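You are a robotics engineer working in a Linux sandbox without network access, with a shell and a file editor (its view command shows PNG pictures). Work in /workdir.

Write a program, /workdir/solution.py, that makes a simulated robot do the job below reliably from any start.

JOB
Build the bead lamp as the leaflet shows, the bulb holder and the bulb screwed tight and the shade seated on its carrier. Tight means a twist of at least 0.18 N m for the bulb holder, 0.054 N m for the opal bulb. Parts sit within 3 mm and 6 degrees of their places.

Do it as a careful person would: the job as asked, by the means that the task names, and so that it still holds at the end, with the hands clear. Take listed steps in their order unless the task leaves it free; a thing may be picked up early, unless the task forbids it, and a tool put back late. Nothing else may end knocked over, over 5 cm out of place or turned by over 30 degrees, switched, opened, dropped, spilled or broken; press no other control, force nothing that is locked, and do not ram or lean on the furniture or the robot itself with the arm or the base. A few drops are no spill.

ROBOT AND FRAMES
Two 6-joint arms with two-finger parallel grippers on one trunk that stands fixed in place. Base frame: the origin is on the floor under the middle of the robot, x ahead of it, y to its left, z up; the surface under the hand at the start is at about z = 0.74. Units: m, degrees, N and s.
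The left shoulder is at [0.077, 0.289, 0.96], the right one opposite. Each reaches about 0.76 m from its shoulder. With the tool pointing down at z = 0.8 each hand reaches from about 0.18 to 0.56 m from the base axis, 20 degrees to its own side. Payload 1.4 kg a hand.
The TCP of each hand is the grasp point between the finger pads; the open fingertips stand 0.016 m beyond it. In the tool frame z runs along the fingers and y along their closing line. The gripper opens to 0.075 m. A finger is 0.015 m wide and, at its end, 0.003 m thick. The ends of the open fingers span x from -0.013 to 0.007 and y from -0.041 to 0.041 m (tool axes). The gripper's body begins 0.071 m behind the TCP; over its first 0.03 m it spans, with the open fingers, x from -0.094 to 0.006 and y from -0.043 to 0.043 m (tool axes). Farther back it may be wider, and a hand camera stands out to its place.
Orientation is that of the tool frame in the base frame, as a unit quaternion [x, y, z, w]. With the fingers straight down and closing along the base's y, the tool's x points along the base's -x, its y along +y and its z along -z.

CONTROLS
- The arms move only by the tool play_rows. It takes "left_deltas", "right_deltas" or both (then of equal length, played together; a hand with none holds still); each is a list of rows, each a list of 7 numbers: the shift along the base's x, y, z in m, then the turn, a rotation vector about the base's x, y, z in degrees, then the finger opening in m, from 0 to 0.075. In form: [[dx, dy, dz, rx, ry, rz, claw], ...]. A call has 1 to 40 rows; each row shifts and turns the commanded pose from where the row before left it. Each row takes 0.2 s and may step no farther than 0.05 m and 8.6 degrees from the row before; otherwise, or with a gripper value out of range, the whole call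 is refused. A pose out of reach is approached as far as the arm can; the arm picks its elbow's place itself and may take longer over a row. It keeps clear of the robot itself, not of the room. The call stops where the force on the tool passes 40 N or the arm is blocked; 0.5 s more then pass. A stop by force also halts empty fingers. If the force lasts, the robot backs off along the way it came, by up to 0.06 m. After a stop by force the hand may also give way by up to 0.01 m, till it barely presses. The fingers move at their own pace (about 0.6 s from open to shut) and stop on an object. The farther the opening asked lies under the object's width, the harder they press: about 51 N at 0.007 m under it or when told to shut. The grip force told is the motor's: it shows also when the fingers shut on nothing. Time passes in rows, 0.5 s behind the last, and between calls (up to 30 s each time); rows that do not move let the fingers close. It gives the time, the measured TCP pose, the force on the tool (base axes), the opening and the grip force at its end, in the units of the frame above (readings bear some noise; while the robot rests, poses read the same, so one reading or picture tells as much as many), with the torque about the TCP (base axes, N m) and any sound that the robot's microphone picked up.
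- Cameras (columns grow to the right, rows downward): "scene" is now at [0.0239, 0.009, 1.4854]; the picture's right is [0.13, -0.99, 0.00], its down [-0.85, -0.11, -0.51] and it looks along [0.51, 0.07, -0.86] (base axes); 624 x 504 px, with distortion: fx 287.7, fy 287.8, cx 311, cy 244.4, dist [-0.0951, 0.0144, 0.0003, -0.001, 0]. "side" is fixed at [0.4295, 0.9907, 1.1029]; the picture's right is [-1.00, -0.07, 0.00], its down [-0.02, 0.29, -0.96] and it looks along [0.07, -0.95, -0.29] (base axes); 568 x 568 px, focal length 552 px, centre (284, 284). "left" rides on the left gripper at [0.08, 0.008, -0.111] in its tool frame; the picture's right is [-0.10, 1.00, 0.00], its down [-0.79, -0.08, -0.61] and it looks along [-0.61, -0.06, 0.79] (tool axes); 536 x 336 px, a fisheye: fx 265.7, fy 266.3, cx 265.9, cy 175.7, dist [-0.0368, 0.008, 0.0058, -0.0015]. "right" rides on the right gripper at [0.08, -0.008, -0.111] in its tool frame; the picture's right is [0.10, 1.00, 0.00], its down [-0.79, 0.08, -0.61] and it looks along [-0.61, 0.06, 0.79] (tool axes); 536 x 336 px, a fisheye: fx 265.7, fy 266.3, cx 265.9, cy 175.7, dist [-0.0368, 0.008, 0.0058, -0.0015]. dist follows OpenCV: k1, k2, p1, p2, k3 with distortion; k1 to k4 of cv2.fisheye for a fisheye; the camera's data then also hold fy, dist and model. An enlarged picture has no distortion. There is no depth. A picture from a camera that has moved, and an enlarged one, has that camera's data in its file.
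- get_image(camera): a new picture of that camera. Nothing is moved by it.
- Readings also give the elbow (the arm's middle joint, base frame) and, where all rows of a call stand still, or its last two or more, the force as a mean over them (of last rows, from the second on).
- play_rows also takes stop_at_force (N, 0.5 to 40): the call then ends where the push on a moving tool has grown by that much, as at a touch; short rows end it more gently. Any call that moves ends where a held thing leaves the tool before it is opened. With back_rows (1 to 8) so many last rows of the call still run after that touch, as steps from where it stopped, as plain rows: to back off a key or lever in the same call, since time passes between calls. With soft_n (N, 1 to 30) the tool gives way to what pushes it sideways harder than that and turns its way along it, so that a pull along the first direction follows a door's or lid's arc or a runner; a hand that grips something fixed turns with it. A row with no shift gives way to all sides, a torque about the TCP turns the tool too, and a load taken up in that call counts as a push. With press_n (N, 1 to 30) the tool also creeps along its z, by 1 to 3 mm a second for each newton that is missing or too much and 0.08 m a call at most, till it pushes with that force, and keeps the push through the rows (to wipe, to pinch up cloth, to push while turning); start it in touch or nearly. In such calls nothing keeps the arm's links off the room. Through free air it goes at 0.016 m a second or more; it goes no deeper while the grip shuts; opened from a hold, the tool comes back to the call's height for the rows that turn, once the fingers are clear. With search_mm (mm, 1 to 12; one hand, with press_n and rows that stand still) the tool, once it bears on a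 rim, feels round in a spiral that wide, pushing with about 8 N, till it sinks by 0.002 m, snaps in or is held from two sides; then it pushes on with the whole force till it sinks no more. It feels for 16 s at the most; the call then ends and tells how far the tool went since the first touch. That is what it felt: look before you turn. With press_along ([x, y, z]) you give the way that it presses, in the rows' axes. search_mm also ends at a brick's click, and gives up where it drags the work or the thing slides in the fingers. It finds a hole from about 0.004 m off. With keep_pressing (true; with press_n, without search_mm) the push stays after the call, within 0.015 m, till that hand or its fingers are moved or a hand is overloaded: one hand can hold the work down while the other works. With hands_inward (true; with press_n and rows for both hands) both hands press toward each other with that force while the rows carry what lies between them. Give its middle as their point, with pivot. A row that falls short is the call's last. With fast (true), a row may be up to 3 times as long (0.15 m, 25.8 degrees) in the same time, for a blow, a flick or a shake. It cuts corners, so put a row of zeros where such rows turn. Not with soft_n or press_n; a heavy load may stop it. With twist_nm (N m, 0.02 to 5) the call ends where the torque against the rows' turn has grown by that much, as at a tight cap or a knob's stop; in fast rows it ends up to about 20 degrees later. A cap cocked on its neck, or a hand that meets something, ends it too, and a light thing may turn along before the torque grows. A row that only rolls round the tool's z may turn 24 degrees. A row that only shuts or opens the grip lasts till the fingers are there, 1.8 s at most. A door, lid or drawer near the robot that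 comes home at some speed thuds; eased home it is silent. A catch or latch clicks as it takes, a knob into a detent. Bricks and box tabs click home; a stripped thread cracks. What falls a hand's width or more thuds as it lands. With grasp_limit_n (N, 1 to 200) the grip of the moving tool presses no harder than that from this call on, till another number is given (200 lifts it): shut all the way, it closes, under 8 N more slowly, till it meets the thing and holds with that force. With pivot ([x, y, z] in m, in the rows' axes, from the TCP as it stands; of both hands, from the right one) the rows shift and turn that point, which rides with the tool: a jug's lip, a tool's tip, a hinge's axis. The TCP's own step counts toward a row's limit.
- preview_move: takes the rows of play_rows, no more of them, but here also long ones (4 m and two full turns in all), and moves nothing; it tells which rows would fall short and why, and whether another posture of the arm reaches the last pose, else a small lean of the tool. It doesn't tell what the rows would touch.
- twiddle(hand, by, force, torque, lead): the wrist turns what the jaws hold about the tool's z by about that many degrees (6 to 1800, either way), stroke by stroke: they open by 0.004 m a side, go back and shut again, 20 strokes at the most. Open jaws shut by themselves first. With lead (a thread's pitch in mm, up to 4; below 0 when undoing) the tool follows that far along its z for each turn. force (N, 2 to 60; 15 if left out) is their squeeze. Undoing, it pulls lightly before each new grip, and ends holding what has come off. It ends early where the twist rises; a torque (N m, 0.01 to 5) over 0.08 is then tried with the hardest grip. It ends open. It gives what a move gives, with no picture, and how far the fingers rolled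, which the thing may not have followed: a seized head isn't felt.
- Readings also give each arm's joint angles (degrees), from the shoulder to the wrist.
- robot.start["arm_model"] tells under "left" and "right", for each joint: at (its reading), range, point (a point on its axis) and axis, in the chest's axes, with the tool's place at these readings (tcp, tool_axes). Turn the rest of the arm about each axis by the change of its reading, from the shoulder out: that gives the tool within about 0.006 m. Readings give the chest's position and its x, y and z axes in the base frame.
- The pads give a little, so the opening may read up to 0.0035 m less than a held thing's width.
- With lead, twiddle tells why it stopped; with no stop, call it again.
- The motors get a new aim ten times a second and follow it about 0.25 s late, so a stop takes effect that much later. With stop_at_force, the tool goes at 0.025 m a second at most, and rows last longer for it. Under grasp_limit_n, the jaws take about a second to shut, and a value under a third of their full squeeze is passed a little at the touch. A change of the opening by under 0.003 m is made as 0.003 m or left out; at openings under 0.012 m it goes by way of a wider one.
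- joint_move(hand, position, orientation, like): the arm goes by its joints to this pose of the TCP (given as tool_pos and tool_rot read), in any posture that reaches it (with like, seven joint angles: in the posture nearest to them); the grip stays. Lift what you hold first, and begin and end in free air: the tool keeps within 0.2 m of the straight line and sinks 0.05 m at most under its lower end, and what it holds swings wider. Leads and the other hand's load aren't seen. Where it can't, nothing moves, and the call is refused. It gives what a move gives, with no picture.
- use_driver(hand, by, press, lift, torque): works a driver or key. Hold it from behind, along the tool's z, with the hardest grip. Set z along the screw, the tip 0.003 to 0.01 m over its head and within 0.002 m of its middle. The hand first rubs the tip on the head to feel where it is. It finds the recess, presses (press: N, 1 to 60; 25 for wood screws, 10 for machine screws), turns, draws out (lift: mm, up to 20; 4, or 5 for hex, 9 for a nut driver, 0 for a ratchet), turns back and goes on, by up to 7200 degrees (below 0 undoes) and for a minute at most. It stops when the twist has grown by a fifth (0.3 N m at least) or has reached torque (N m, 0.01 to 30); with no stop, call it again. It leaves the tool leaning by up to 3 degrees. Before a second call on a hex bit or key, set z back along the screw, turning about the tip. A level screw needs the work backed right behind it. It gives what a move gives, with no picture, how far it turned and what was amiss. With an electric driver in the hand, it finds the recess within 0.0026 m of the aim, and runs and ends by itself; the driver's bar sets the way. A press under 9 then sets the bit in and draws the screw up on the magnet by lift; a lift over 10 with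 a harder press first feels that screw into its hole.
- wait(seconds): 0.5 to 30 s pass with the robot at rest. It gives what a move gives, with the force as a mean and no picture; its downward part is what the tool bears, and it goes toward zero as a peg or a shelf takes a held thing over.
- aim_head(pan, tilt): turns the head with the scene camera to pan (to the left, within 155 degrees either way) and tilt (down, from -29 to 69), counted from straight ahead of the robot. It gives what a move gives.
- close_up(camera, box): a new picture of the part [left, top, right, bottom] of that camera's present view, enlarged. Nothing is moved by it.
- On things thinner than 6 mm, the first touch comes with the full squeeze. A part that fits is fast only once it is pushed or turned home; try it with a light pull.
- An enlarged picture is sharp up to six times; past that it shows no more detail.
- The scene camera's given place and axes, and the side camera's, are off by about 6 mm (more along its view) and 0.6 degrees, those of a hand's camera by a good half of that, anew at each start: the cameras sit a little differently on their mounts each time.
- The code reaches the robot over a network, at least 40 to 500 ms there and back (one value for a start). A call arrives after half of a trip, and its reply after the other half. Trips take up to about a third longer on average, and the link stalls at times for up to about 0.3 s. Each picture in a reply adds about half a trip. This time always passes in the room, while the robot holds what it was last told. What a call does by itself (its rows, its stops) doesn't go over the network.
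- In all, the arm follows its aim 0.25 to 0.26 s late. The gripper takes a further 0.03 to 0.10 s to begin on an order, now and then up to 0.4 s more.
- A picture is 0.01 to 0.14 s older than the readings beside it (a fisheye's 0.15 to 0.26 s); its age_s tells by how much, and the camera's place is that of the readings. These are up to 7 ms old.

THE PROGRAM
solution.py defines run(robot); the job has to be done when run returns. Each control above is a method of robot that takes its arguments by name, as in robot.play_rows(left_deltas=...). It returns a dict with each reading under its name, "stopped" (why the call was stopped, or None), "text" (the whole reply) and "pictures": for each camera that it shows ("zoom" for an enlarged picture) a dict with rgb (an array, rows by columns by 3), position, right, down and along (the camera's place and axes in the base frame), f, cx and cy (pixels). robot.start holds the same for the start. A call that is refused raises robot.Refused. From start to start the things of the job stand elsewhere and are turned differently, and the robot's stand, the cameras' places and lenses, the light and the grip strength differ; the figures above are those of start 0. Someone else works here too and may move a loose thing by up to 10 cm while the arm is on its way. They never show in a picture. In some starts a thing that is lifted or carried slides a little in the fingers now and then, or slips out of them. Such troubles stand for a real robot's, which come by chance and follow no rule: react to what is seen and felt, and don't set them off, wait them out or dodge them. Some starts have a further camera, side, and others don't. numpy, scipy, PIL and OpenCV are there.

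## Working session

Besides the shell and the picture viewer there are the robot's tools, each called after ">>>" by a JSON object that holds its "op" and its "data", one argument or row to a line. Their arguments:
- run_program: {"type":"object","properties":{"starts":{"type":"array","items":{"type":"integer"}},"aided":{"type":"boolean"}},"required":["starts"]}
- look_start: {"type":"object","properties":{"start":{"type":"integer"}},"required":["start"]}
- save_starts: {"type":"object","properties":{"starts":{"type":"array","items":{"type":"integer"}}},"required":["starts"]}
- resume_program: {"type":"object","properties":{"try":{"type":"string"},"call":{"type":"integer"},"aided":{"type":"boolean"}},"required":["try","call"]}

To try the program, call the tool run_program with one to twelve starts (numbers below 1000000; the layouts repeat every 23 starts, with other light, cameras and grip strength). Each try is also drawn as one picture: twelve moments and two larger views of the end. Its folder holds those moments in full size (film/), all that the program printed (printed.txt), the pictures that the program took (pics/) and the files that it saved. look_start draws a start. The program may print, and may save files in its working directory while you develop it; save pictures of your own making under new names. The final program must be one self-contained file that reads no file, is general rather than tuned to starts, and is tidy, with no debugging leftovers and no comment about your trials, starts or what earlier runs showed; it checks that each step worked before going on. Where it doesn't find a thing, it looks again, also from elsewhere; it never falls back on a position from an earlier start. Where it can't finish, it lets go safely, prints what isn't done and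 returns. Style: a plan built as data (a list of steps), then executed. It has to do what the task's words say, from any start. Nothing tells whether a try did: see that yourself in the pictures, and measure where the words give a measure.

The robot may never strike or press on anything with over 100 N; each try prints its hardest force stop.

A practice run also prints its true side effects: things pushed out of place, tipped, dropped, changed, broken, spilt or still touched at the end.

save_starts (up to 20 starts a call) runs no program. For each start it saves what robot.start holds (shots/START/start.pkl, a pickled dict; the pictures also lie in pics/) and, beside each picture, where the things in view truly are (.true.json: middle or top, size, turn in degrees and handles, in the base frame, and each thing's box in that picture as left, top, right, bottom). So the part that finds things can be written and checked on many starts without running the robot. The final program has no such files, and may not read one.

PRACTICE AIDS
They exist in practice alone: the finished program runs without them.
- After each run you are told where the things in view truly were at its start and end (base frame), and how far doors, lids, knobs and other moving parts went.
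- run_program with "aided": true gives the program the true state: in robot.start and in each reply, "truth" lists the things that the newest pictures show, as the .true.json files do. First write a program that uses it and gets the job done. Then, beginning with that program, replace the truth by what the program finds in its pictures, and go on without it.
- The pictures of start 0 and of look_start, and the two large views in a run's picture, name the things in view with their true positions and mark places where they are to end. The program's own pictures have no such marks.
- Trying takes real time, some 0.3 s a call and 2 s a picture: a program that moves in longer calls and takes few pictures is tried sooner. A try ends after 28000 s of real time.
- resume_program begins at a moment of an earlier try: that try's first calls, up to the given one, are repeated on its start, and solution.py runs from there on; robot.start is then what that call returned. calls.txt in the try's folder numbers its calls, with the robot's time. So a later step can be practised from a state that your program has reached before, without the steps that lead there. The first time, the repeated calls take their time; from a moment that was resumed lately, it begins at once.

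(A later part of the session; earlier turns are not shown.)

```bash
cd /workdir; cat src/j_plan.py src/l_mount.py src/m_screw.py
```

```text
from i_grasp import *

HANDLING, CLEARING = 3.0, 1.5


def elbow_room(room, points, things, heights=(0.01, 0.15)):
    """How far places on the table, at these heights over it, lie from the things and from the table's edge."""
    free = [thing.distance(points + z * UP, 0.3) for thing in things + room.fixtures[1:] for z in heights]
    return np.min(free + [points[:, 0] - room.front + 0.015], 0)


def places(room, step):
    x, y = np.meshgrid(np.arange(room.front + 0.06, 0.56, step), np.arange(-0.44, 0.5, step))
    return np.c_[x.ravel(), y.ravel(), np.full(x.size, TABLE)]


def free_spots(room, thing):
    """The x and y of a few places, spread over the table, with room for a part."""
    points = places(room, 0.02)
    free = elbow_room(room, points, around(room, thing)) - thing.radius
    if room.site is not None and thing.name != "foot":
        free = np.minimum(free, np.linalg.norm(points - room.site, axis=1) - thing.radius - 0.11)
    shifts = []
    for aim in [(0.34, y) for y in (-0.32, -0.16, 0, 0.16, 0.32)] + [(0.44, y) for y in (-0.25, 0, 0.25)]:
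        score = np.minimum(free, 0.07) - 0.25 * np.linalg.norm(points[:, :2] - aim, axis=1) - (free < 0.012)
        for shift in shifts:
            score -= np.linalg.norm(points[:, :2] - shift[:2], axis=1) < 0.06
        if score.max() > -0.5:
            shifts.append(points[score.argmax()] * [1, 1, 0])
    return shifts


def stops(room, thing):
    """Where a part can be put down on its way: for each stop, the poses that are alike there."""
    tilts = {"holder": (0, 90), "bulb": (71,)}.get(thing.name, (0,))
    poses = np.vstack([rests(thing.name, tilt, 30) for tilt in tilts])
    return [alike(thing.name, shifted(T, shift)) for shift in free_spots(room, thing) for T in poses]


def stop_efforts(room, arm, thing, nodes, grips):
    """The least effort for each grip at each of the stops."""
    cost = table_effort(room, arm, thing, np.vstack(nodes), grips)
    return np.minimum.reduceat(cost, np.cumsum([0] + [len(node) for node in nodes[:-1]]), axis=1)


class Way:
    """The cheapest way of a part to its goal, with stops on the table for a change of grip or hand.

    goal(arm, grips) gives the effort at the goal for each grip and each of the poses there."""

    def __init__(self, room, thing, goal):
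        self.room, self.thing, self.goal = room, thing, goal
        self.grips = grasps(thing.name)
        self.ends = np.array([goal(arm, self.grips).min(1) for arm in room.arms])
        self.nodes, self.rest = [], np.zeros(0)

    def add_stops(self):
        """Work out the stops and the effort that remains from each."""
        self.nodes = stops(self.room, self.thing)
        if not self.nodes:
            return
        efforts = np.array([stop_efforts(self.room, arm, self.thing, self.nodes, self.grips) for arm in self.room.arms])
        for _ in range(4):
            self.rest = (efforts + self.ends[..., None]).min((0, 1)) + HANDLING
            self.ends = np.minimum(self.ends, (efforts + self.rest).min(2))

    def start(self):
        """The arm to take the part with, the part's pose, and the tool's pose in the part's axes."""
        poses = alike(self.thing.name, self.thing.T)
        here = np.array([table_effort(self.room, arm, self.thing, poses, self.grips) for arm in self.room.arms])
        if (here.min(2) + self.ends).min() > here.min() + HANDLING + 1.5:
            self.add_stops()
        cost = here + self.ends[..., None]
        side, grip, spin = np.unravel_index(cost.argmin(), cost.shape)
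        if not np.isfinite(cost.min()):
            raise Trouble("no hand can get the %s to its place" % self.thing.name)
        return self.room.arms[side], poses[spin], self.grips[grip]

    def onward(self, arm):
        """The pose at which the arm should put the part down, or None if it can take it to its goal."""
        direct = self.goal(arm, inv(arm.grip)[None]).min()
        if direct > HANDLING + 3 and not self.nodes:
            self.add_stops()
        if self.nodes:
            rest = np.repeat(self.rest, [len(node) for node in self.nodes])
            stop, cost = best_leaving(self.room, arm, np.vstack(self.nodes), rest)
            if cost < direct:
                return stop
        if not np.isfinite(direct):
            raise Trouble("the %s lies badly in the fingers" % self.thing.name)
        return None


def watch_posture(room, arm, point, postures):
    """A posture from which an arm's camera sees a point from the side while the other arm passes the postures."""
    other = room.other(arm)
    bearing, rise, apart, lean = (a.ravel() for a in np.meshgrid(
        np.radians(np.arange(0, 360, 15)), np.radians([12, 22, 32]), [0.22, 0.26, 0.31], np.radians([10, 22, 34, 46])))
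    R = about(UP, bearing) @ about(Y, -lean) @ np.diag([-1.0, 1, -1])
    rays = (about(UP, bearing) @ about(Y, rise))[..., 0]
    T = pose(R, point - apart[:, None] * rays - R @ arm.mount[:3, 3])
    loads = [] if other.held is None else other.model.forward(postures) @ other.grip
    things = room.standing() + [Thing("load", other.held.pieces, P) for P in loads]
    cost = effort(room, arm, T[None], OPEN, things, 1)
    able = np.flatnonzero(np.isfinite(cost))
    if not len(able):
        return None
    T, rays, q = T[able], rays[able], arm.solve(T[able])[0]
    seen = apply(inv(T @ arm.mount), point[None])[:, 0]
    below = np.degrees(np.arctan2(seen[:, 1], seen[:, 2]))
    theirs = (other.model.forward(postures[0]) @ other.mount)[:3, 3] - point
    across = np.abs(np.cross(unit(rays * [1, 1, 0]), unit(theirs * [1, 1, 0]))[:, 2])
    free = np.min([room.apart(arm, q, p) for p in postures] + [room.clearance(arm, q, OPEN, None, things) + 0.01], 0)
    passing = np.min([room.apart(arm, q + t * (arm.q - q)) for t in (0.15, 0.3, 0.45)], 0)
    cost = cost[able] + 4 * (1 - across) + 12 * apart[able] + rise[able] + 0.2 * np.maximum(np.abs(below + 4) - 14, 0)
    cost += np.where(free < 0.03, np.inf, 60 * (0.06 - free).clip(0)) + 100 * (0.04 - passing).clip(0)
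    cost += 0.3 * np.abs(q - arm.q).max(1)
    hiding = [Thing("hand", finger_pieces(other.opening), other.model.forward(postures[0]))]
    hiding += [thing for thing in room.standing() if thing not in room.lamp]
    lower = apply(loads[0], other.held.dots[other.held.dots[:, 2] < other.held.middle[2]]) if len(loads) else point[None]
    best = np.argsort(cost)[:min(60, np.isfinite(cost).sum())]
    for i in best:
        eye, front = (T[i] @ arm.mount)[:3, 3], point - 0.02 * rays[i] - [[0, 0, 0], [0, 0, 0.02]]
        blocked = any(thing.hides(eye, front, 0.002).any() for thing in hiding)
        cost[i] += np.inf if blocked else 4 * hiding[0].hides(eye, lower, 0.002).mean()
    for i in best[np.argsort(cost[best])][:2]:
        if np.isfinite(cost[i]) and room.route(arm, q[i]) is not None:
            return q[i]
    return None


def crowding(thing, points):
    """How much a thing would be in the way of a lamp at these places."""
    free = thing.distance(points + 0.01 * UP, 0.3)
    wish = 0.15 if thing.name in SCREWED else 0.12 if thing.name in ("shade", "leaflet") else 0.1
    return 30 * (wish - free).clip(0) + 1000 * (0.084 - free).clip(0)


def site_costs(room, points):
    """How ill places on the table suit the lamp, for the arms' reach and for what must be cleared away."""
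    near, far = np.sort([np.linalg.norm(points[:, :2] - arm.origin[:2, 3], axis=1) for arm in room.arms], 0)
    cost = 40 * (near - 0.37).clip(0) + 300 * (near - 0.425).clip(0) + 100 * (0.25 - near).clip(0)
    cost += 25 * (far - 0.48).clip(0) + 500 * (room.front + 0.072 - points[:, 0]).clip(0)
    for thing in around(room, room.things["foot"]) + room.fixtures[1:]:
        cost += np.minimum(crowding(thing, points), CLEARING if thing.name in GRIPS else np.inf)
    return cost
from k_skills import *

OFFERS = 6


def tool_over_lamp(room, arm, level):
    """The tool's pose that holds its part upright on the lamp's axis at a level."""
    return straightened(arm.held, UP, room.lamp[0].at(level)) @ inv(arm.grip)


def off_axis(room, thing):
    return (thing.at(0) - room.lamp[0].at(0)) * [1, 1, 0]


def column(room, low, high, radius):
    """The corners of a box round the lamp's axis."""
    return room.lamp[0].at(0) + np.array(list(itertools.product((-radius, radius), (-radius, radius), (low, high))))


def see_over_lamp(room, arms, slip):
    """Measure the held part against the lamp."""
    thing = arms[0].held
    close = column(room, LEVELS[thing.name][0] - 0.05, thing.level + 0.05, min(thing.radius, 0.035))
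    shares = see_held(room, arms, slip, None if thing.name == "shade" else close)
    if max(shares.get(part, 0.0) for part in room.lamp) < 0.55:
        raise Trouble("the lamp is not where it was")
    if angle(thing.axis, UP) > 22 or thing.name == "bulb" and shares[thing] < 0.66:
        raise Trouble("the %s has turned in the fingers" % thing.name)


def call_watcher(room, arm, postures, level):
    """Have the other arm's camera watch the lamp from the side, if it can. Gives the arms that look."""
    other = room.other(arm)
    q = watch_posture(room, other, room.lamp[0].at(level), postures)
    if q is None:
        return [arm]
    other.claw = OPEN
    room.travel(other, q)
    return [arm, other]


def hover(room, thing):
    """Fetch a part and hold it over the lamp. Gives the arms that look, the holding one first."""
    meet, leave, _ = LEVELS[thing.name]
    arm = fetch(room, thing, lambda arm, grips: lamp_effort(room, arm, thing, grips))
    T = on_lamp(room, meet + 0.025)[lamp_effort(room, arm, thing, inv(arm.grip)[None]).argmin()] @ inv(arm.grip)
    if np.linalg.norm(off_axis(room, thing)) < 0.02:
        T = tool_over_lamp(room, arm, meet + 0.025)
    room.travel(arm, arm.solve(T)[0])
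    postures = arm.solve(np.array([shifted(T, -dz * UP) for dz in (0.02, 0.0, meet + 0.025 - leave)]))[0]
    arms = call_watcher(room, arm, postures, leave if thing.name == "shade" else meet)
    room.lamp[0].doubt = 0.005
    see_over_lamp(room, arms, 0.003)
    arm.move(tool_over_lamp(room, arm, meet + 0.011), 0.3, rest=2)
    see_over_lamp(room, arms, 0.001)
    return arms


def align(room, arms, level, offset, within):
    """Hold the part at a level, on the lamp's axis but for the offset."""
    arm, thing = arms[0], arms[0].held
    for _ in range(4):
        T = shifted(tool_over_lamp(room, arm, level), offset)
        arm.move(T, 0.15, rest=2)
        arm.settle(T, 0.7 * within, thing.at(0))
        see_over_lamp(room, arms, 0.0005)
        if np.linalg.norm(off_axis(room, thing) - offset) < within and angle(thing.axis, UP) < 2:
            return


def enter(room, arms):
    """Get the held part's lower end onto the rod or into the socket, aiming off against the side that it misses to."""
    arm, thing = arms[0], arms[0].held
    meet, leave, _ = LEVELS[thing.name]
    depth, offset = max(meet - 0.011, leave - 0.004), np.zeros(3)
    for _ in range(OFFERS):
        align(room, arms, meet + 0.004, offset, 0.0007)
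        for level in (depth, depth - 0.004):
            arm.move(shifted(tool_over_lamp(room, arm, level), offset), 0.08, free=False, rest=2)
            see_over_lamp(room, arms, 0.001)
            miss = off_axis(room, thing)
            if thing.level < max(meet - 0.006, leave + 0.002) and np.linalg.norm(miss) < 0.004:
                return
            if angle(thing.axis, UP) > 5:
                break
        offset = 0.7 * offset - 0.0008 * unit(miss)
        arm.move(shifted(arm.T, 0.014 * UP), 0.3, rest=2)
        see_over_lamp(room, arms, 0.002)
    raise Trouble("the %s won't go onto the lamp" % thing.name)


def lower(room, arm):
    """Guide the held part down the rod as far as the hand has room."""
    thing = arm.held
    levels = np.arange(thing.level - 0.002, LEVELS[thing.name][2], -0.002)
    if len(levels):
        q, spare = arm.solve(np.array([tool_over_lamp(room, arm, level) for level in levels]))
        fine = (spare > 0.01) & (room.clearance(arm, q, gape(thing.name)) > 0.003) | (levels >= LEVELS[thing.name][1])
        if fine[0]:
            arm.follow(q[:fine.cumprod().sum()], 0.2, free=False)


def seen_on_lamp(room, arms, thing):
    """Whether a part shows on the lamp. It counts as one of the lamp's parts if it does."""
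    meet, leave, seat = LEVELS[thing.name]
    level = leave if thing.name in SCREWED else seat
    thing.T, thing.doubt = straightened(thing, UP, room.lamp[0].at(level)), 0.004
    room.things[thing.name], room.lamp[0].doubt = thing, 0.003
    room.lamp.append(thing)
    close = None if thing.name == "shade" else column(room, level - 0.02, level + 0.06, 0.035)
    if look(room, arms, thing, close).get(thing, 0.0) > 0.5 and seat - 0.004 < thing.level < level + 0.005:
        return True
    room.lamp.remove(thing)
    return False


def thread(room, thing):
    """Put a part on the rod, or the bulb into the holder."""
    if thing in room.lamp:
        return
    arms = hover(room, thing)
    enter(room, arms)
    if thing.name in BEADS:
        room.park(room.other(arms[0]))
        arms = arms[:1]
    if thing.name not in SCREWED:
        lower(room, arms[0])
    let_go(arms[0])
    if not seen_on_lamp(room, arms, thing):
        del room.things[thing.name]
        raise Trouble("the %s doesn't show on the lamp" % thing.name)
    room.park(room.other(arms[0]))


def cover(room, shade):
    """Lower the shade over the bulb and seat it between the carrier's tabs."""
    meet, _, seat = LEVELS["shade"]
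    arms = hover(room, shade)
    arm, offset = arms[0], np.zeros(3)
    for level in (meet - 0.03, seat + 0.035):
        arm.move(tool_over_lamp(room, arm, level), 0.3, rest=2)
        see_over_lamp(room, arms, 0.001)
    align(room, arms, seat + 0.018, offset, 0.002)
    for _ in range(3):
        align(room, arms, seat + 0.006, offset, 0.0012)
        for level in (seat - 0.003, seat - 0.007):
            arm.move(shifted(tool_over_lamp(room, arm, level), offset), 0.1, free=False, rest=2)
            see_over_lamp(room, arms, 0.002)
            if shade.level < seat + 0.002:
                break
        miss = off_axis(room, shade)
        if np.linalg.norm(miss) < 0.0016:
            break
        offset = 0.7 * offset - 0.0008 * unit(miss)
    let_go(arm)
    if not seen_on_lamp(room, arms, shade):
        raise Trouble("the shade doesn't show on the carrier")
    if np.linalg.norm(off_axis(room, shade)) > 0.003 or shade.level > seat + 0.0025 or angle(shade.axis, UP) > 2.5:
        raise Trouble("the shade sits askew")
from l_mount import *

STEP = 6
# For each screwed part: the force (N) of the grip, the twist (N m) that it is given,
# the pitch (m) of its thread, and the steps between two readings of the twist near its seat.
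THREADS = {"holder": (200, 0.28, 0.001, 4), "bulb": (18, 0.13, 0.0028, 2)}


def circling(room, T):
    """Tool poses got by turning T clockwise round the lamp's axis."""
    point, R = room.lamp[0].at(0), about(UP, -np.radians(np.arange(0, 360, STEP)))
    return pose(R, point - R @ point) @ T


def best_stroke(room, thing):
    """The arm that can turn a part on the lamp farthest in one go: its first grip and the number of steps."""
    best, most = None, 8
    for arm, G in itertools.product(room.arms, grasps(thing.name)):
        lean = angle(G[:3, 2], -UP)
        if lean < 25 and abs(G[2, 1]) < 0.01:
            poses = circling(room, pose(p=room.lamp[0].at(thing.level)) @ G)
            q, spare = arm.solve(poses)
            fine = spare > 0.05
            if fine.sum() - lean / 3 > most:
                fine &= room.clearance(arm, q, gape(thing.name), things=around(room, thing)) > 0.004
                labels = ndimage.label(np.r_[fine, fine])[0]
                run = np.flatnonzero(labels == np.bincount(labels, labels > 0).argmax()) % len(fine)
                if fine.any() and len(run) - lean / 3 > most:
                    best, most = (arm, shifted(poses[run[0]], -room.lamp[0].at(thing.level)), len(run)), len(run) - lean / 3
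    if best is None:
        raise Trouble("no hand has room to turn the %s" % thing.name)
    return best


def see_screwed(room, arm, thing):
    """Measure where the lamp stands and how far a part is screwed in."""
    carrier, close = room.things["carrier"], column(room, thing.level - 0.02, thing.level + 0.06, 0.03)
    for doubt in (0.002, 0.007):
        thing.doubt, room.lamp[0].doubt, carrier.doubt = 0.002, doubt, doubt
        if look(room, [arm], carrier, close).get(thing, 0.0) > 0.45:
            return
    raise Trouble("the %s doesn't show on the lamp" % thing.name)


def stroke(arm, thing, path, twists):
    """Turn the gripped part along a path, noting the twists. True if it has got tight."""
    _, tight, pitch, fewest = THREADS[thing.name]
    free_steps = (thing.level - LEVELS[thing.name][2] - 0.0008) / pitch * 360 / STEP
    done, high = 1, 0
    while done < len(path):
        count = 1 if high else int(np.clip(free_steps - done, fewest, 12))
        if arm.follow(path[done:done + count], 1.2, push=-2 * UP, free=False, rest=2):
            raise Trouble("the hand was stopped while it turned the %s" % thing.name)
        done += count
        twists.append(arm.twist)
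        high = high + 1 if arm.twist > np.median(twists) + tight else 0
        if high == 2:
            return True
    return False


def screw(room, thing):
    """Put a part on the lamp and screw it tight, stroke by stroke."""
    thread(room, thing)
    force, seat = THREADS[thing.name][0], LEVELS[thing.name][2]
    arm, first, steps = best_stroke(room, thing)

    def path(rise=0.0):
        return arm.nearest(circling(room, shifted(first, room.lamp[0].at(thing.level + rise)))[:steps])

    room.park(room.other(arm))
    arm.claw = gape(thing.name)
    room.travel(arm, path(0.03)[-1])
    for part in (slice(-1, None), slice(None, steps // 2, -1), slice(steps // 2, None, -1)):
        arm.follow(path(0.03)[part], 1.5, rest=2)
        see_screwed(room, arm, thing)
    twists = [0.07] * 3
    for _ in range(8 + 400 // steps):
        T = arm.model.forward(path()[0])
        arm.settle(T, 0.001)
        arm.set_claw(0.0, force)
        gripped = abs(arm.opening - GRIPS[thing.name][2] + 0.001) < 0.005
        tight = gripped and stroke(arm, thing, path(), twists)
        arm.set_claw(gape(thing.name))
        back = path(0.002)
        arm.follow(back[np.abs(back - arm.q).max(1).argmin()::-1], 2.0, push=np.zeros(3), rest=2)
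        see_screwed(room, arm, thing)
        if tight and thing.level < seat + 0.003:
            thing.tight = True
            arm.follow(path(0.03)[:1], 0.5)
            return
    raise Trouble("the %s does not get tight" % thing.name)
```

```bash
cd /workdir; cat src/k_skills.py src/n_run.py; cat tools/sub.py
```

```text
from j_plan import *


def surround(thing, grow=1.6):
    return thing.centre + grow * (apply(thing.T, thing.dots) - thing.centre)


def at_rest(thing):
    """The pose in which a thing comes to rest when it is let go on the table."""
    tilt = angle(thing.axis, UP)
    tilt -= min(PATCHES[thing.name][3][:1 if thing.name == "bulb" else None], key=lambda rest: abs(rest - tilt))
    R = about(unit(np.cross(thing.axis, UP)), math.radians(tilt))
    return grounded(thing, turned(thing.T, R, thing.at(PATCHES[thing.name][1])))


def see_held(room, arms, slip, close=None):
    """Measure how the first arm holds its part. Gives the shares of all things in view."""
    thing = arms[0].held
    if close is None and thing.radius < 0.06:
        close = surround(thing)
    for slip in (slip, 0.012):
        shares = look(room, arms, thing, close, slip)
        if shares.get(thing, 0.0) > 0.45:
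            return shares
    raise Trouble("the %s doesn't show in the fingers" % thing.name)


def take(room, arm, thing, P, G):
    """Take a part, whose pose is P, with the tool at G in its axes. False if it turns out to lie elsewhere."""
    height, _, width, force = GRIPS[thing.name]
    room.park(room.other(arm))
    thing.T, arm.claw = P, OPEN
    room.travel(arm, arm.solve(backed(P @ G, BACK))[0])
    for back, thing.doubt in ((0.03, 0.006), (0.0, 0.002)):
        close = surround(thing) if not upright(P) else None
        if look(room, [arm], thing, close).get(thing, 0.0) < 0.5:
            raise Trouble("the %s is not where it was" % thing.name)
        if np.linalg.norm(gap(P, thing.T) * [1, 1, 1, 0.06, 0.06, 0.06]) > 0.015:
            return False
        arm.claw = gape(thing.name)
        arm.move(backed(thing.T @ G, back), 0.5 if back else 0.3, free=bool(back), rest=2 if back else 1)
    arm.settle(thing.T @ G, 0.0012)
    arm.set_claw(0.0, force)
    if not width - 0.006 < arm.opening < width + 0.004:
        raise Trouble("the fingers missed the %s" % thing.name)
    T = arm.T
    arm.held, arm.grip, arm.width = thing, inv(T) @ thing.T, arm.opening
    if thing in room.lamp:
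        room.lamp.remove(thing)
    if thing.name == "foot":
        arm.model.burden(True)
        arm.move(arm.T, push=9 * UP, free=False)
    arm.move(shifted(T, 0.04 * UP), 0.4, rest=2)
    see_held(room, [arm], 0.003)
    if thing.name in BEADS + ("bulb",) and apply(arm.grip, height * UP)[2] > 0.0125:
        raise Trouble("the %s has slid to the fingertips" % thing.name)
    return True


def let_go(arm):
    thing, arm.held = arm.held, None
    arm.set_claw(gape(thing.name))
    if thing.name == "foot":
        arm.model.burden(False)
    arm.back_off(0.04)


def put_down(room, arm, P):
    """Put the held part on the table at pose P."""
    thing = arm.held
    heavy = thing.name == "foot"
    room.travel(arm, arm.solve(shifted(P @ inv(arm.grip), 0.035 * UP))[0], 0.5 if heavy else 1.0, heavy)
    see_held(room, [arm], 0.003)
    P = grounded(thing, straightened(thing, P[:3, 2], P[:3, 3]))
    T = P @ inv(arm.grip)
    T = shifted(T, sunk(T, gape(thing.name)) * UP)
    arm.move(shifted(T, 0.006 * UP), 0.3)
    if heavy:
        arm.bias *= 0
    else:
        arm.settle(shifted(T, 0.006 * UP), 0.0015)
    arm.move(shifted(T, (0.0 if heavy else -0.002) * UP), 0.15, push=np.zeros(3), free=False)
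    let_go(arm)
    thing.T, thing.doubt = at_rest(thing), 0.006
    close = surround(thing) if not upright(P) else None
    if look(room, [arm], thing, close).get(thing, 0.0) < 0.5:
        raise Trouble("the %s did not stay where it was put" % thing.name)


def fetch(room, thing, goal):
    """Get a part into a hand that can take it to its goal, by way of stops on the table. Gives that arm."""
    for _ in range(7):
        way, arm = Way(room, thing, goal), room.bearer(thing)
        if arm is None:
            arm, P, G = way.start()
            if not take(room, arm, thing, P, G):
                continue
        stop = way.onward(arm)
        if stop is None:
            return arm
        put_down(room, arm, stop)
    raise Trouble("the %s can't be got into a fitting grip" % thing.name)


def bring(room, thing, poses):
    """Move a part to the easiest of these poses on the table."""
    arm = fetch(room, thing, lambda arm, grips: table_effort(room, arm, thing, poses, grips, DROP))
    put_down(room, arm, best_leaving(room, arm, poses)[0])


def grasp_effort(room, thing, P, others):
    """The least effort of getting a hand to a part at pose P between these other things."""
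    T = (alike(thing.name, P)[None] @ grasps(thing.name)[:, None]).reshape(-1, 4, 4)
    stages = np.array([T, backed(T, BACK / 2), backed(T, BACK), shifted(T, 0.03 * UP)])
    return min(effort(room, arm, stages, gape(thing.name), others, 3).min() for arm in room.arms)


def pushes(room, thing):
    """Ways to push a part over the table with the shut fingers: their cost, the arm, the tool's pose and the shift."""
    others, dots = around(room, thing), apply(thing.T, thing.dots)
    aim, tools = thing.at(PATCHES[thing.name][1]), backed(leaning(np.arange(-60, 61, 10)), 0.016)
    for way in SPINS[:, :3, 0]:
        tip = (aim + (((dots - aim) @ way).min() - 0.014) * way) * [1, 1, 0] + TABLE * UP
        T = shifted(tools[np.abs(tools[:, :3, 1] @ way) > 0.6], tip)
        T = shifted(T, (sunk(T, 0.0)[:, None].clip(0, 0.009) + 0.003) * UP)
        stages = np.array([T, backed(T, BACK / 2), backed(T, BACK)])
        costs = np.array([effort(room, arm, stages, 0.0, others + [thing], 3) for arm in room.arms])
        costs -= 8 * np.abs(T[:, :3, 1] @ way) + 3 * abs(way @ thing.axis)
        for length in (0.03, 0.06, 0.09, 0.12):
            steps = np.outer(length - np.array([0.02, 0.01, 0.0]), way)
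            free = [elbow_room(room, dots + step, others, (0.0,)).min() for step in steps]
            if min(free) < -0.007 or np.isinf(costs).all():
                break
            stages = np.array([shifted(T, step + 0.012 * way) for step in steps[1:]])
            costs += np.array([effort(room, arm, stages, 0.0, others, 2) for arm in room.arms]) / 4
            side, best = np.unravel_index(costs.argmin(), costs.shape)
            after = min(grasp_effort(room, thing, shifted(thing.T, steps[-1]), others), 30)
            yield costs.min() + after + 300 * max(0.04 - free[-1], 0), room.arms[side], T[best], steps[-1] + 0.012 * way


def nudge(room, thing):
    """Push a part that is hemmed in out into the open."""
    cost, arm, T, push = min(pushes(room, thing), key=lambda way: way[0], default=[np.inf] * 4)
    if np.isinf(cost):
        raise Trouble("no hand can get at the %s" % thing.name)
    G = inv(thing.T) @ T
    room.park(room.other(arm))
    arm.set_claw(0.0, 15)
    room.travel(arm, arm.solve(backed(T, BACK))[0])
    for back, thing.doubt in ((0.03, 0.006), (0.0, 0.002)):
        look(room, [arm], thing)
        arm.move(backed(thing.T @ G, back), 0.3, rest=2)
    arm.move(shifted(thing.T @ G, push), 0.1, free=False)
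    del room.things[thing.name]
    arm.move(shifted(arm.T, -0.008 * unit(push)), 0.2)
    arm.back_off(BACK)
    arm.set_claw(OPEN)


def rake(room, thing, shade):
    """Draw a part that is out of reach nearer, with the shade put over it like a cup."""
    others = [other for other in around(room, thing) if other is not shade]
    ways = np.vstack([length * SPINS[:, :3, 0] for length in (0.08, 0.11, 0.14, 0.18)])
    starts = thing.centre * [1, 1, 0] + TABLE * UP + (0.062 - thing.radius) * unit(ways)
    ends = starts + ways - 0.045 * unit(ways)
    free = np.min([elbow_room(room, starts + t * ways, others) for t in np.linspace(0, 1, 6)], 0)
    reach = np.min([np.linalg.norm(ends[:, :2] - arm.origin[:2, 3], axis=1) for arm in room.arms], 0)
    best = np.argmin(reach.clip(0.5) + 0.3 * np.linalg.norm(ways, axis=1) + 5 * (0.1 - free).clip(0))
    start, end = starts[best], starts[best] + ways[best]
    if free[best] < 0.082:
        raise Trouble("the %s is out of the hands' reach" % thing.name)

    def goal(arm, grips):
        T = np.array([pose(p=point) @ SPINS @ grips[:, None] for point in (start, end)])
        return effort(room, arm, np.vstack([T, shifted(T, 0.07 * UP)]), OPEN, others, 2)

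    arm = fetch(room, shade, goal)
    P = pose(p=start + 0.07 * UP) @ SPINS[goal(arm, inv(arm.grip)[None]).argmin()]
    room.travel(arm, arm.solve(P @ inv(arm.grip))[0])
    see_held(room, [arm], 0.003)
    for point in (start + 0.006 * UP, end + 0.006 * UP, end + 0.07 * UP):
        T = straightened(shade, UP, point) @ inv(arm.grip)
        arm.move(T, 0.2, rest=3)
        arm.settle(T, 0.002, shade.at(0))
        thing.T = shifted(thing.T, (shade.at(0) - 0.045 * unit(end - start) - thing.centre) * [1, 1, 0])
    poses = np.vstack(stops(room, shade))
    bring(room, shade, poses[np.linalg.norm(poses[:, :3, 3] - thing.centre, axis=1) > 0.2])
    del room.things[thing.name]


def stand(room, foot):
    """Stand the foot where both arms can work on the lamp, first clearing away the parts that lie there."""
    here = foot.T[None, :3, 3] * [1, 1, 0] + TABLE * UP
    points = np.vstack([here, places(room, 0.01)])
    costs = site_costs(room, points)
    costs[0] += np.inf if room.bearer(foot) else -CLEARING
    room.site = points[costs.argmin()]
    for thing in around(room, foot):
        if thing.name in GRIPS and crowding(thing, room.site[None])[0] > CLEARING and not room.bearer(foot):
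            bring(room, thing, np.vstack(stops(room, thing)))
    if costs.argmin() > 0:
        bring(room, foot, alike("foot", pose(p=room.site)))
    if site_costs(room, foot.T[None, :3, 3])[0] > costs.min() + 12:
        raise Trouble("the foot does not stand where it should")
    room.lamp, room.site = [foot], None
from m_screw import *

PLAN = [
    ("stand the foot", stand, "foot"),
    ("thread the blue bead", thread, "blue"),
    ("thread the cream bead", thread, "cream"),
    ("thread the red bead", thread, "red"),
    ("thread the green bead", thread, "green"),
    ("put on the shade carrier", thread, "carrier"),
    ("screw on the bulb holder", screw, "holder"),
    ("screw in the bulb", screw, "bulb"),
    ("seat the shade", cover, "shade"),
]
TRIES = 6


def search_lamp(room, name):
    """Look from the side whether a part that is not on the table has got onto the lamp."""
    point = room.lamp[0].at(LEVELS[name][2] + 0.02)
    thing = Thing(name, SHAPES[name], pose(p=room.lamp[0].at(LEVELS[name][1])))
    for arm in sorted(room.arms, key=lambda arm: np.linalg.norm(arm.origin[:3, 3] - point)):
        room.things[name] = thing
        q = watch_posture(room, arm, point, room.other(arm).q[None])
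        if q is not None:
            room.travel(arm, q)
            if seen_on_lamp(room, [arm], thing):
                return
            room.park(arm)
        del room.things[name]


def search_table(room, name):
    """Search the table for a part through the hands' cameras, from several sides."""
    for arm, side in zip(room.arms, (1, -1)):
        for turn, out in ((50, 20), (20, 30), (-10, 15), (35, -5)):
            room.travel(arm, np.radians([side * turn, out, 10 - 0.5 * out, 50, 0, 0]))
            look(room, [arm])
            find_missing(room, Eye(room, arm).views[0])
            if name in room.things:
                return
        room.park(arm)


def locate(room, name):
    """The part of this name, searched for if its place is not known."""
    if name not in room.things:
        survey(room)
    if name not in room.things and room.lamp:
        search_lamp(room, name)
    if name not in room.things:
        search_table(room, name)
    if name not in room.things:
        raise Trouble("the %s is nowhere to be seen" % name)
    return room.things[name]


def within_reach(room, name):
    """The part of this name, pushed into the open or drawn nearer if no hand can get at it."""
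    for _ in range(3):
        thing = locate(room, name)
        if name == "foot" or thing in room.lamp or grasp_effort(room, thing, thing.T, around(room, thing)) < np.inf:
            break
        if name in ("carrier", "shade") or grasp_effort(room, thing, thing.T, []) < np.inf:
            nudge(room, thing)
        else:
            rake(room, thing, locate(room, "shade"))
    return locate(room, name)


def askew(room, arm):
    """Poses of the held part on the table at whatever tilt leaves the hand upright or leaning a little."""
    thing, poses = arm.held, leaning(np.arange(-45, 46, 15)) @ arm.grip
    poses = np.array([grounded(thing, shifted(T, -apply(T, thing.middle))) for T in poses])
    return [shifted(poses, spot) for spot in free_spots(room, thing)]


def set_aside(room, arm):
    """Put the held part down: right below if there is room, and askew if it can't be set straight."""
    thing = arm.held
    if room.lamp and np.linalg.norm(off_axis(room, thing)) < 0.04:
        rise = max(0.0, LEVELS[thing.name][0] + 0.03 - thing.level)
        arm.follow(arm.nearest(line(arm.T, shifted(arm.T, rise * UP), 8)[1:]), 0.3)
    room.park(room.other(arm))
    below = at_rest(thing)
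    free = elbow_room(room, apply(below, thing.dots), around(room, thing)).min()
    for poses, most in (([below[None]] * int(free > 0.01), 15), (stops(room, thing), 15), (askew(room, arm), np.inf)):
        if poses:
            poses = np.vstack(poses)
            tilts = np.degrees(np.arccos(poses[:, 2, 2:3].clip(-1, 1))) - PATCHES[thing.name][3]
            P, cost = best_leaving(room, arm, poses, 0.2 * np.abs(tilts).min(1))
            if cost < most:
                return put_down(room, arm, P)
    raise Trouble("there is no place to put the %s down" % thing.name)


def free_hand(room, arm):
    """Put down what a hand holds, and open it."""
    if arm.held is not None:
        set_aside(room, arm)
    elif arm.claw < OPEN:
        arm.model.burden(False)
        arm.set_claw(min(OPEN, arm.opening + 0.025) if arm.claw == 0 else arm.claw)
        arm.back_off(0.03)
        arm.set_claw(OPEN)


def recover(room):
    """Free the hands and take a fresh look at everything."""
    for arm in room.arms:
        free_hand(room, arm)
    survey(room)


def report(trouble):
    print("Trouble: %s." % trouble)


def perform(room, action, name):
    """Do one step of the plan, starting it afresh where it goes wrong. Gives whether it is done."""
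    for attempt in range(TRIES):
        try:
            if room.head is None:
                begin(room)
            elif attempt:
                recover(room)
            action(room, within_reach(room, name))
            return True
        except Exception as trouble:
            report(trouble)
    return False


def withdraw(room):
    """Leave both hands empty and clear of the table."""
    for action, arm in itertools.product((free_hand, Room.park), room.arms):
        for _ in range(2):
            try:
                action(room, arm)
                break
            except Exception as trouble:
                report(trouble)


def execute(room, steps):
    for number, (_, action, name) in enumerate(steps):
        if not perform(room, action, name):
            print("Given up. Not done: %s." % ", ".join(step[0] for step in steps[number:]))
            break
    else:
        print("The lamp is built.")
    withdraw(room)


def run(robot):
    execute(Room(robot), PLAN)
def sub(f,a,b):
    f='/workdir/'+f;s=open(f).read();assert s.count(a)==1,(f,a,s.count(a));open(f,'w').write(s.replace(a,b))
def between(f,a,b,new):
    f='/workdir/'+f;s=open(f).read();assert s.count(a)==1,(f,a,s.count(a));i=s.index(a);j=s.index(b,i+1) if b else len(s);open(f,'w').write(s[:i]+new+s[j:])
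```

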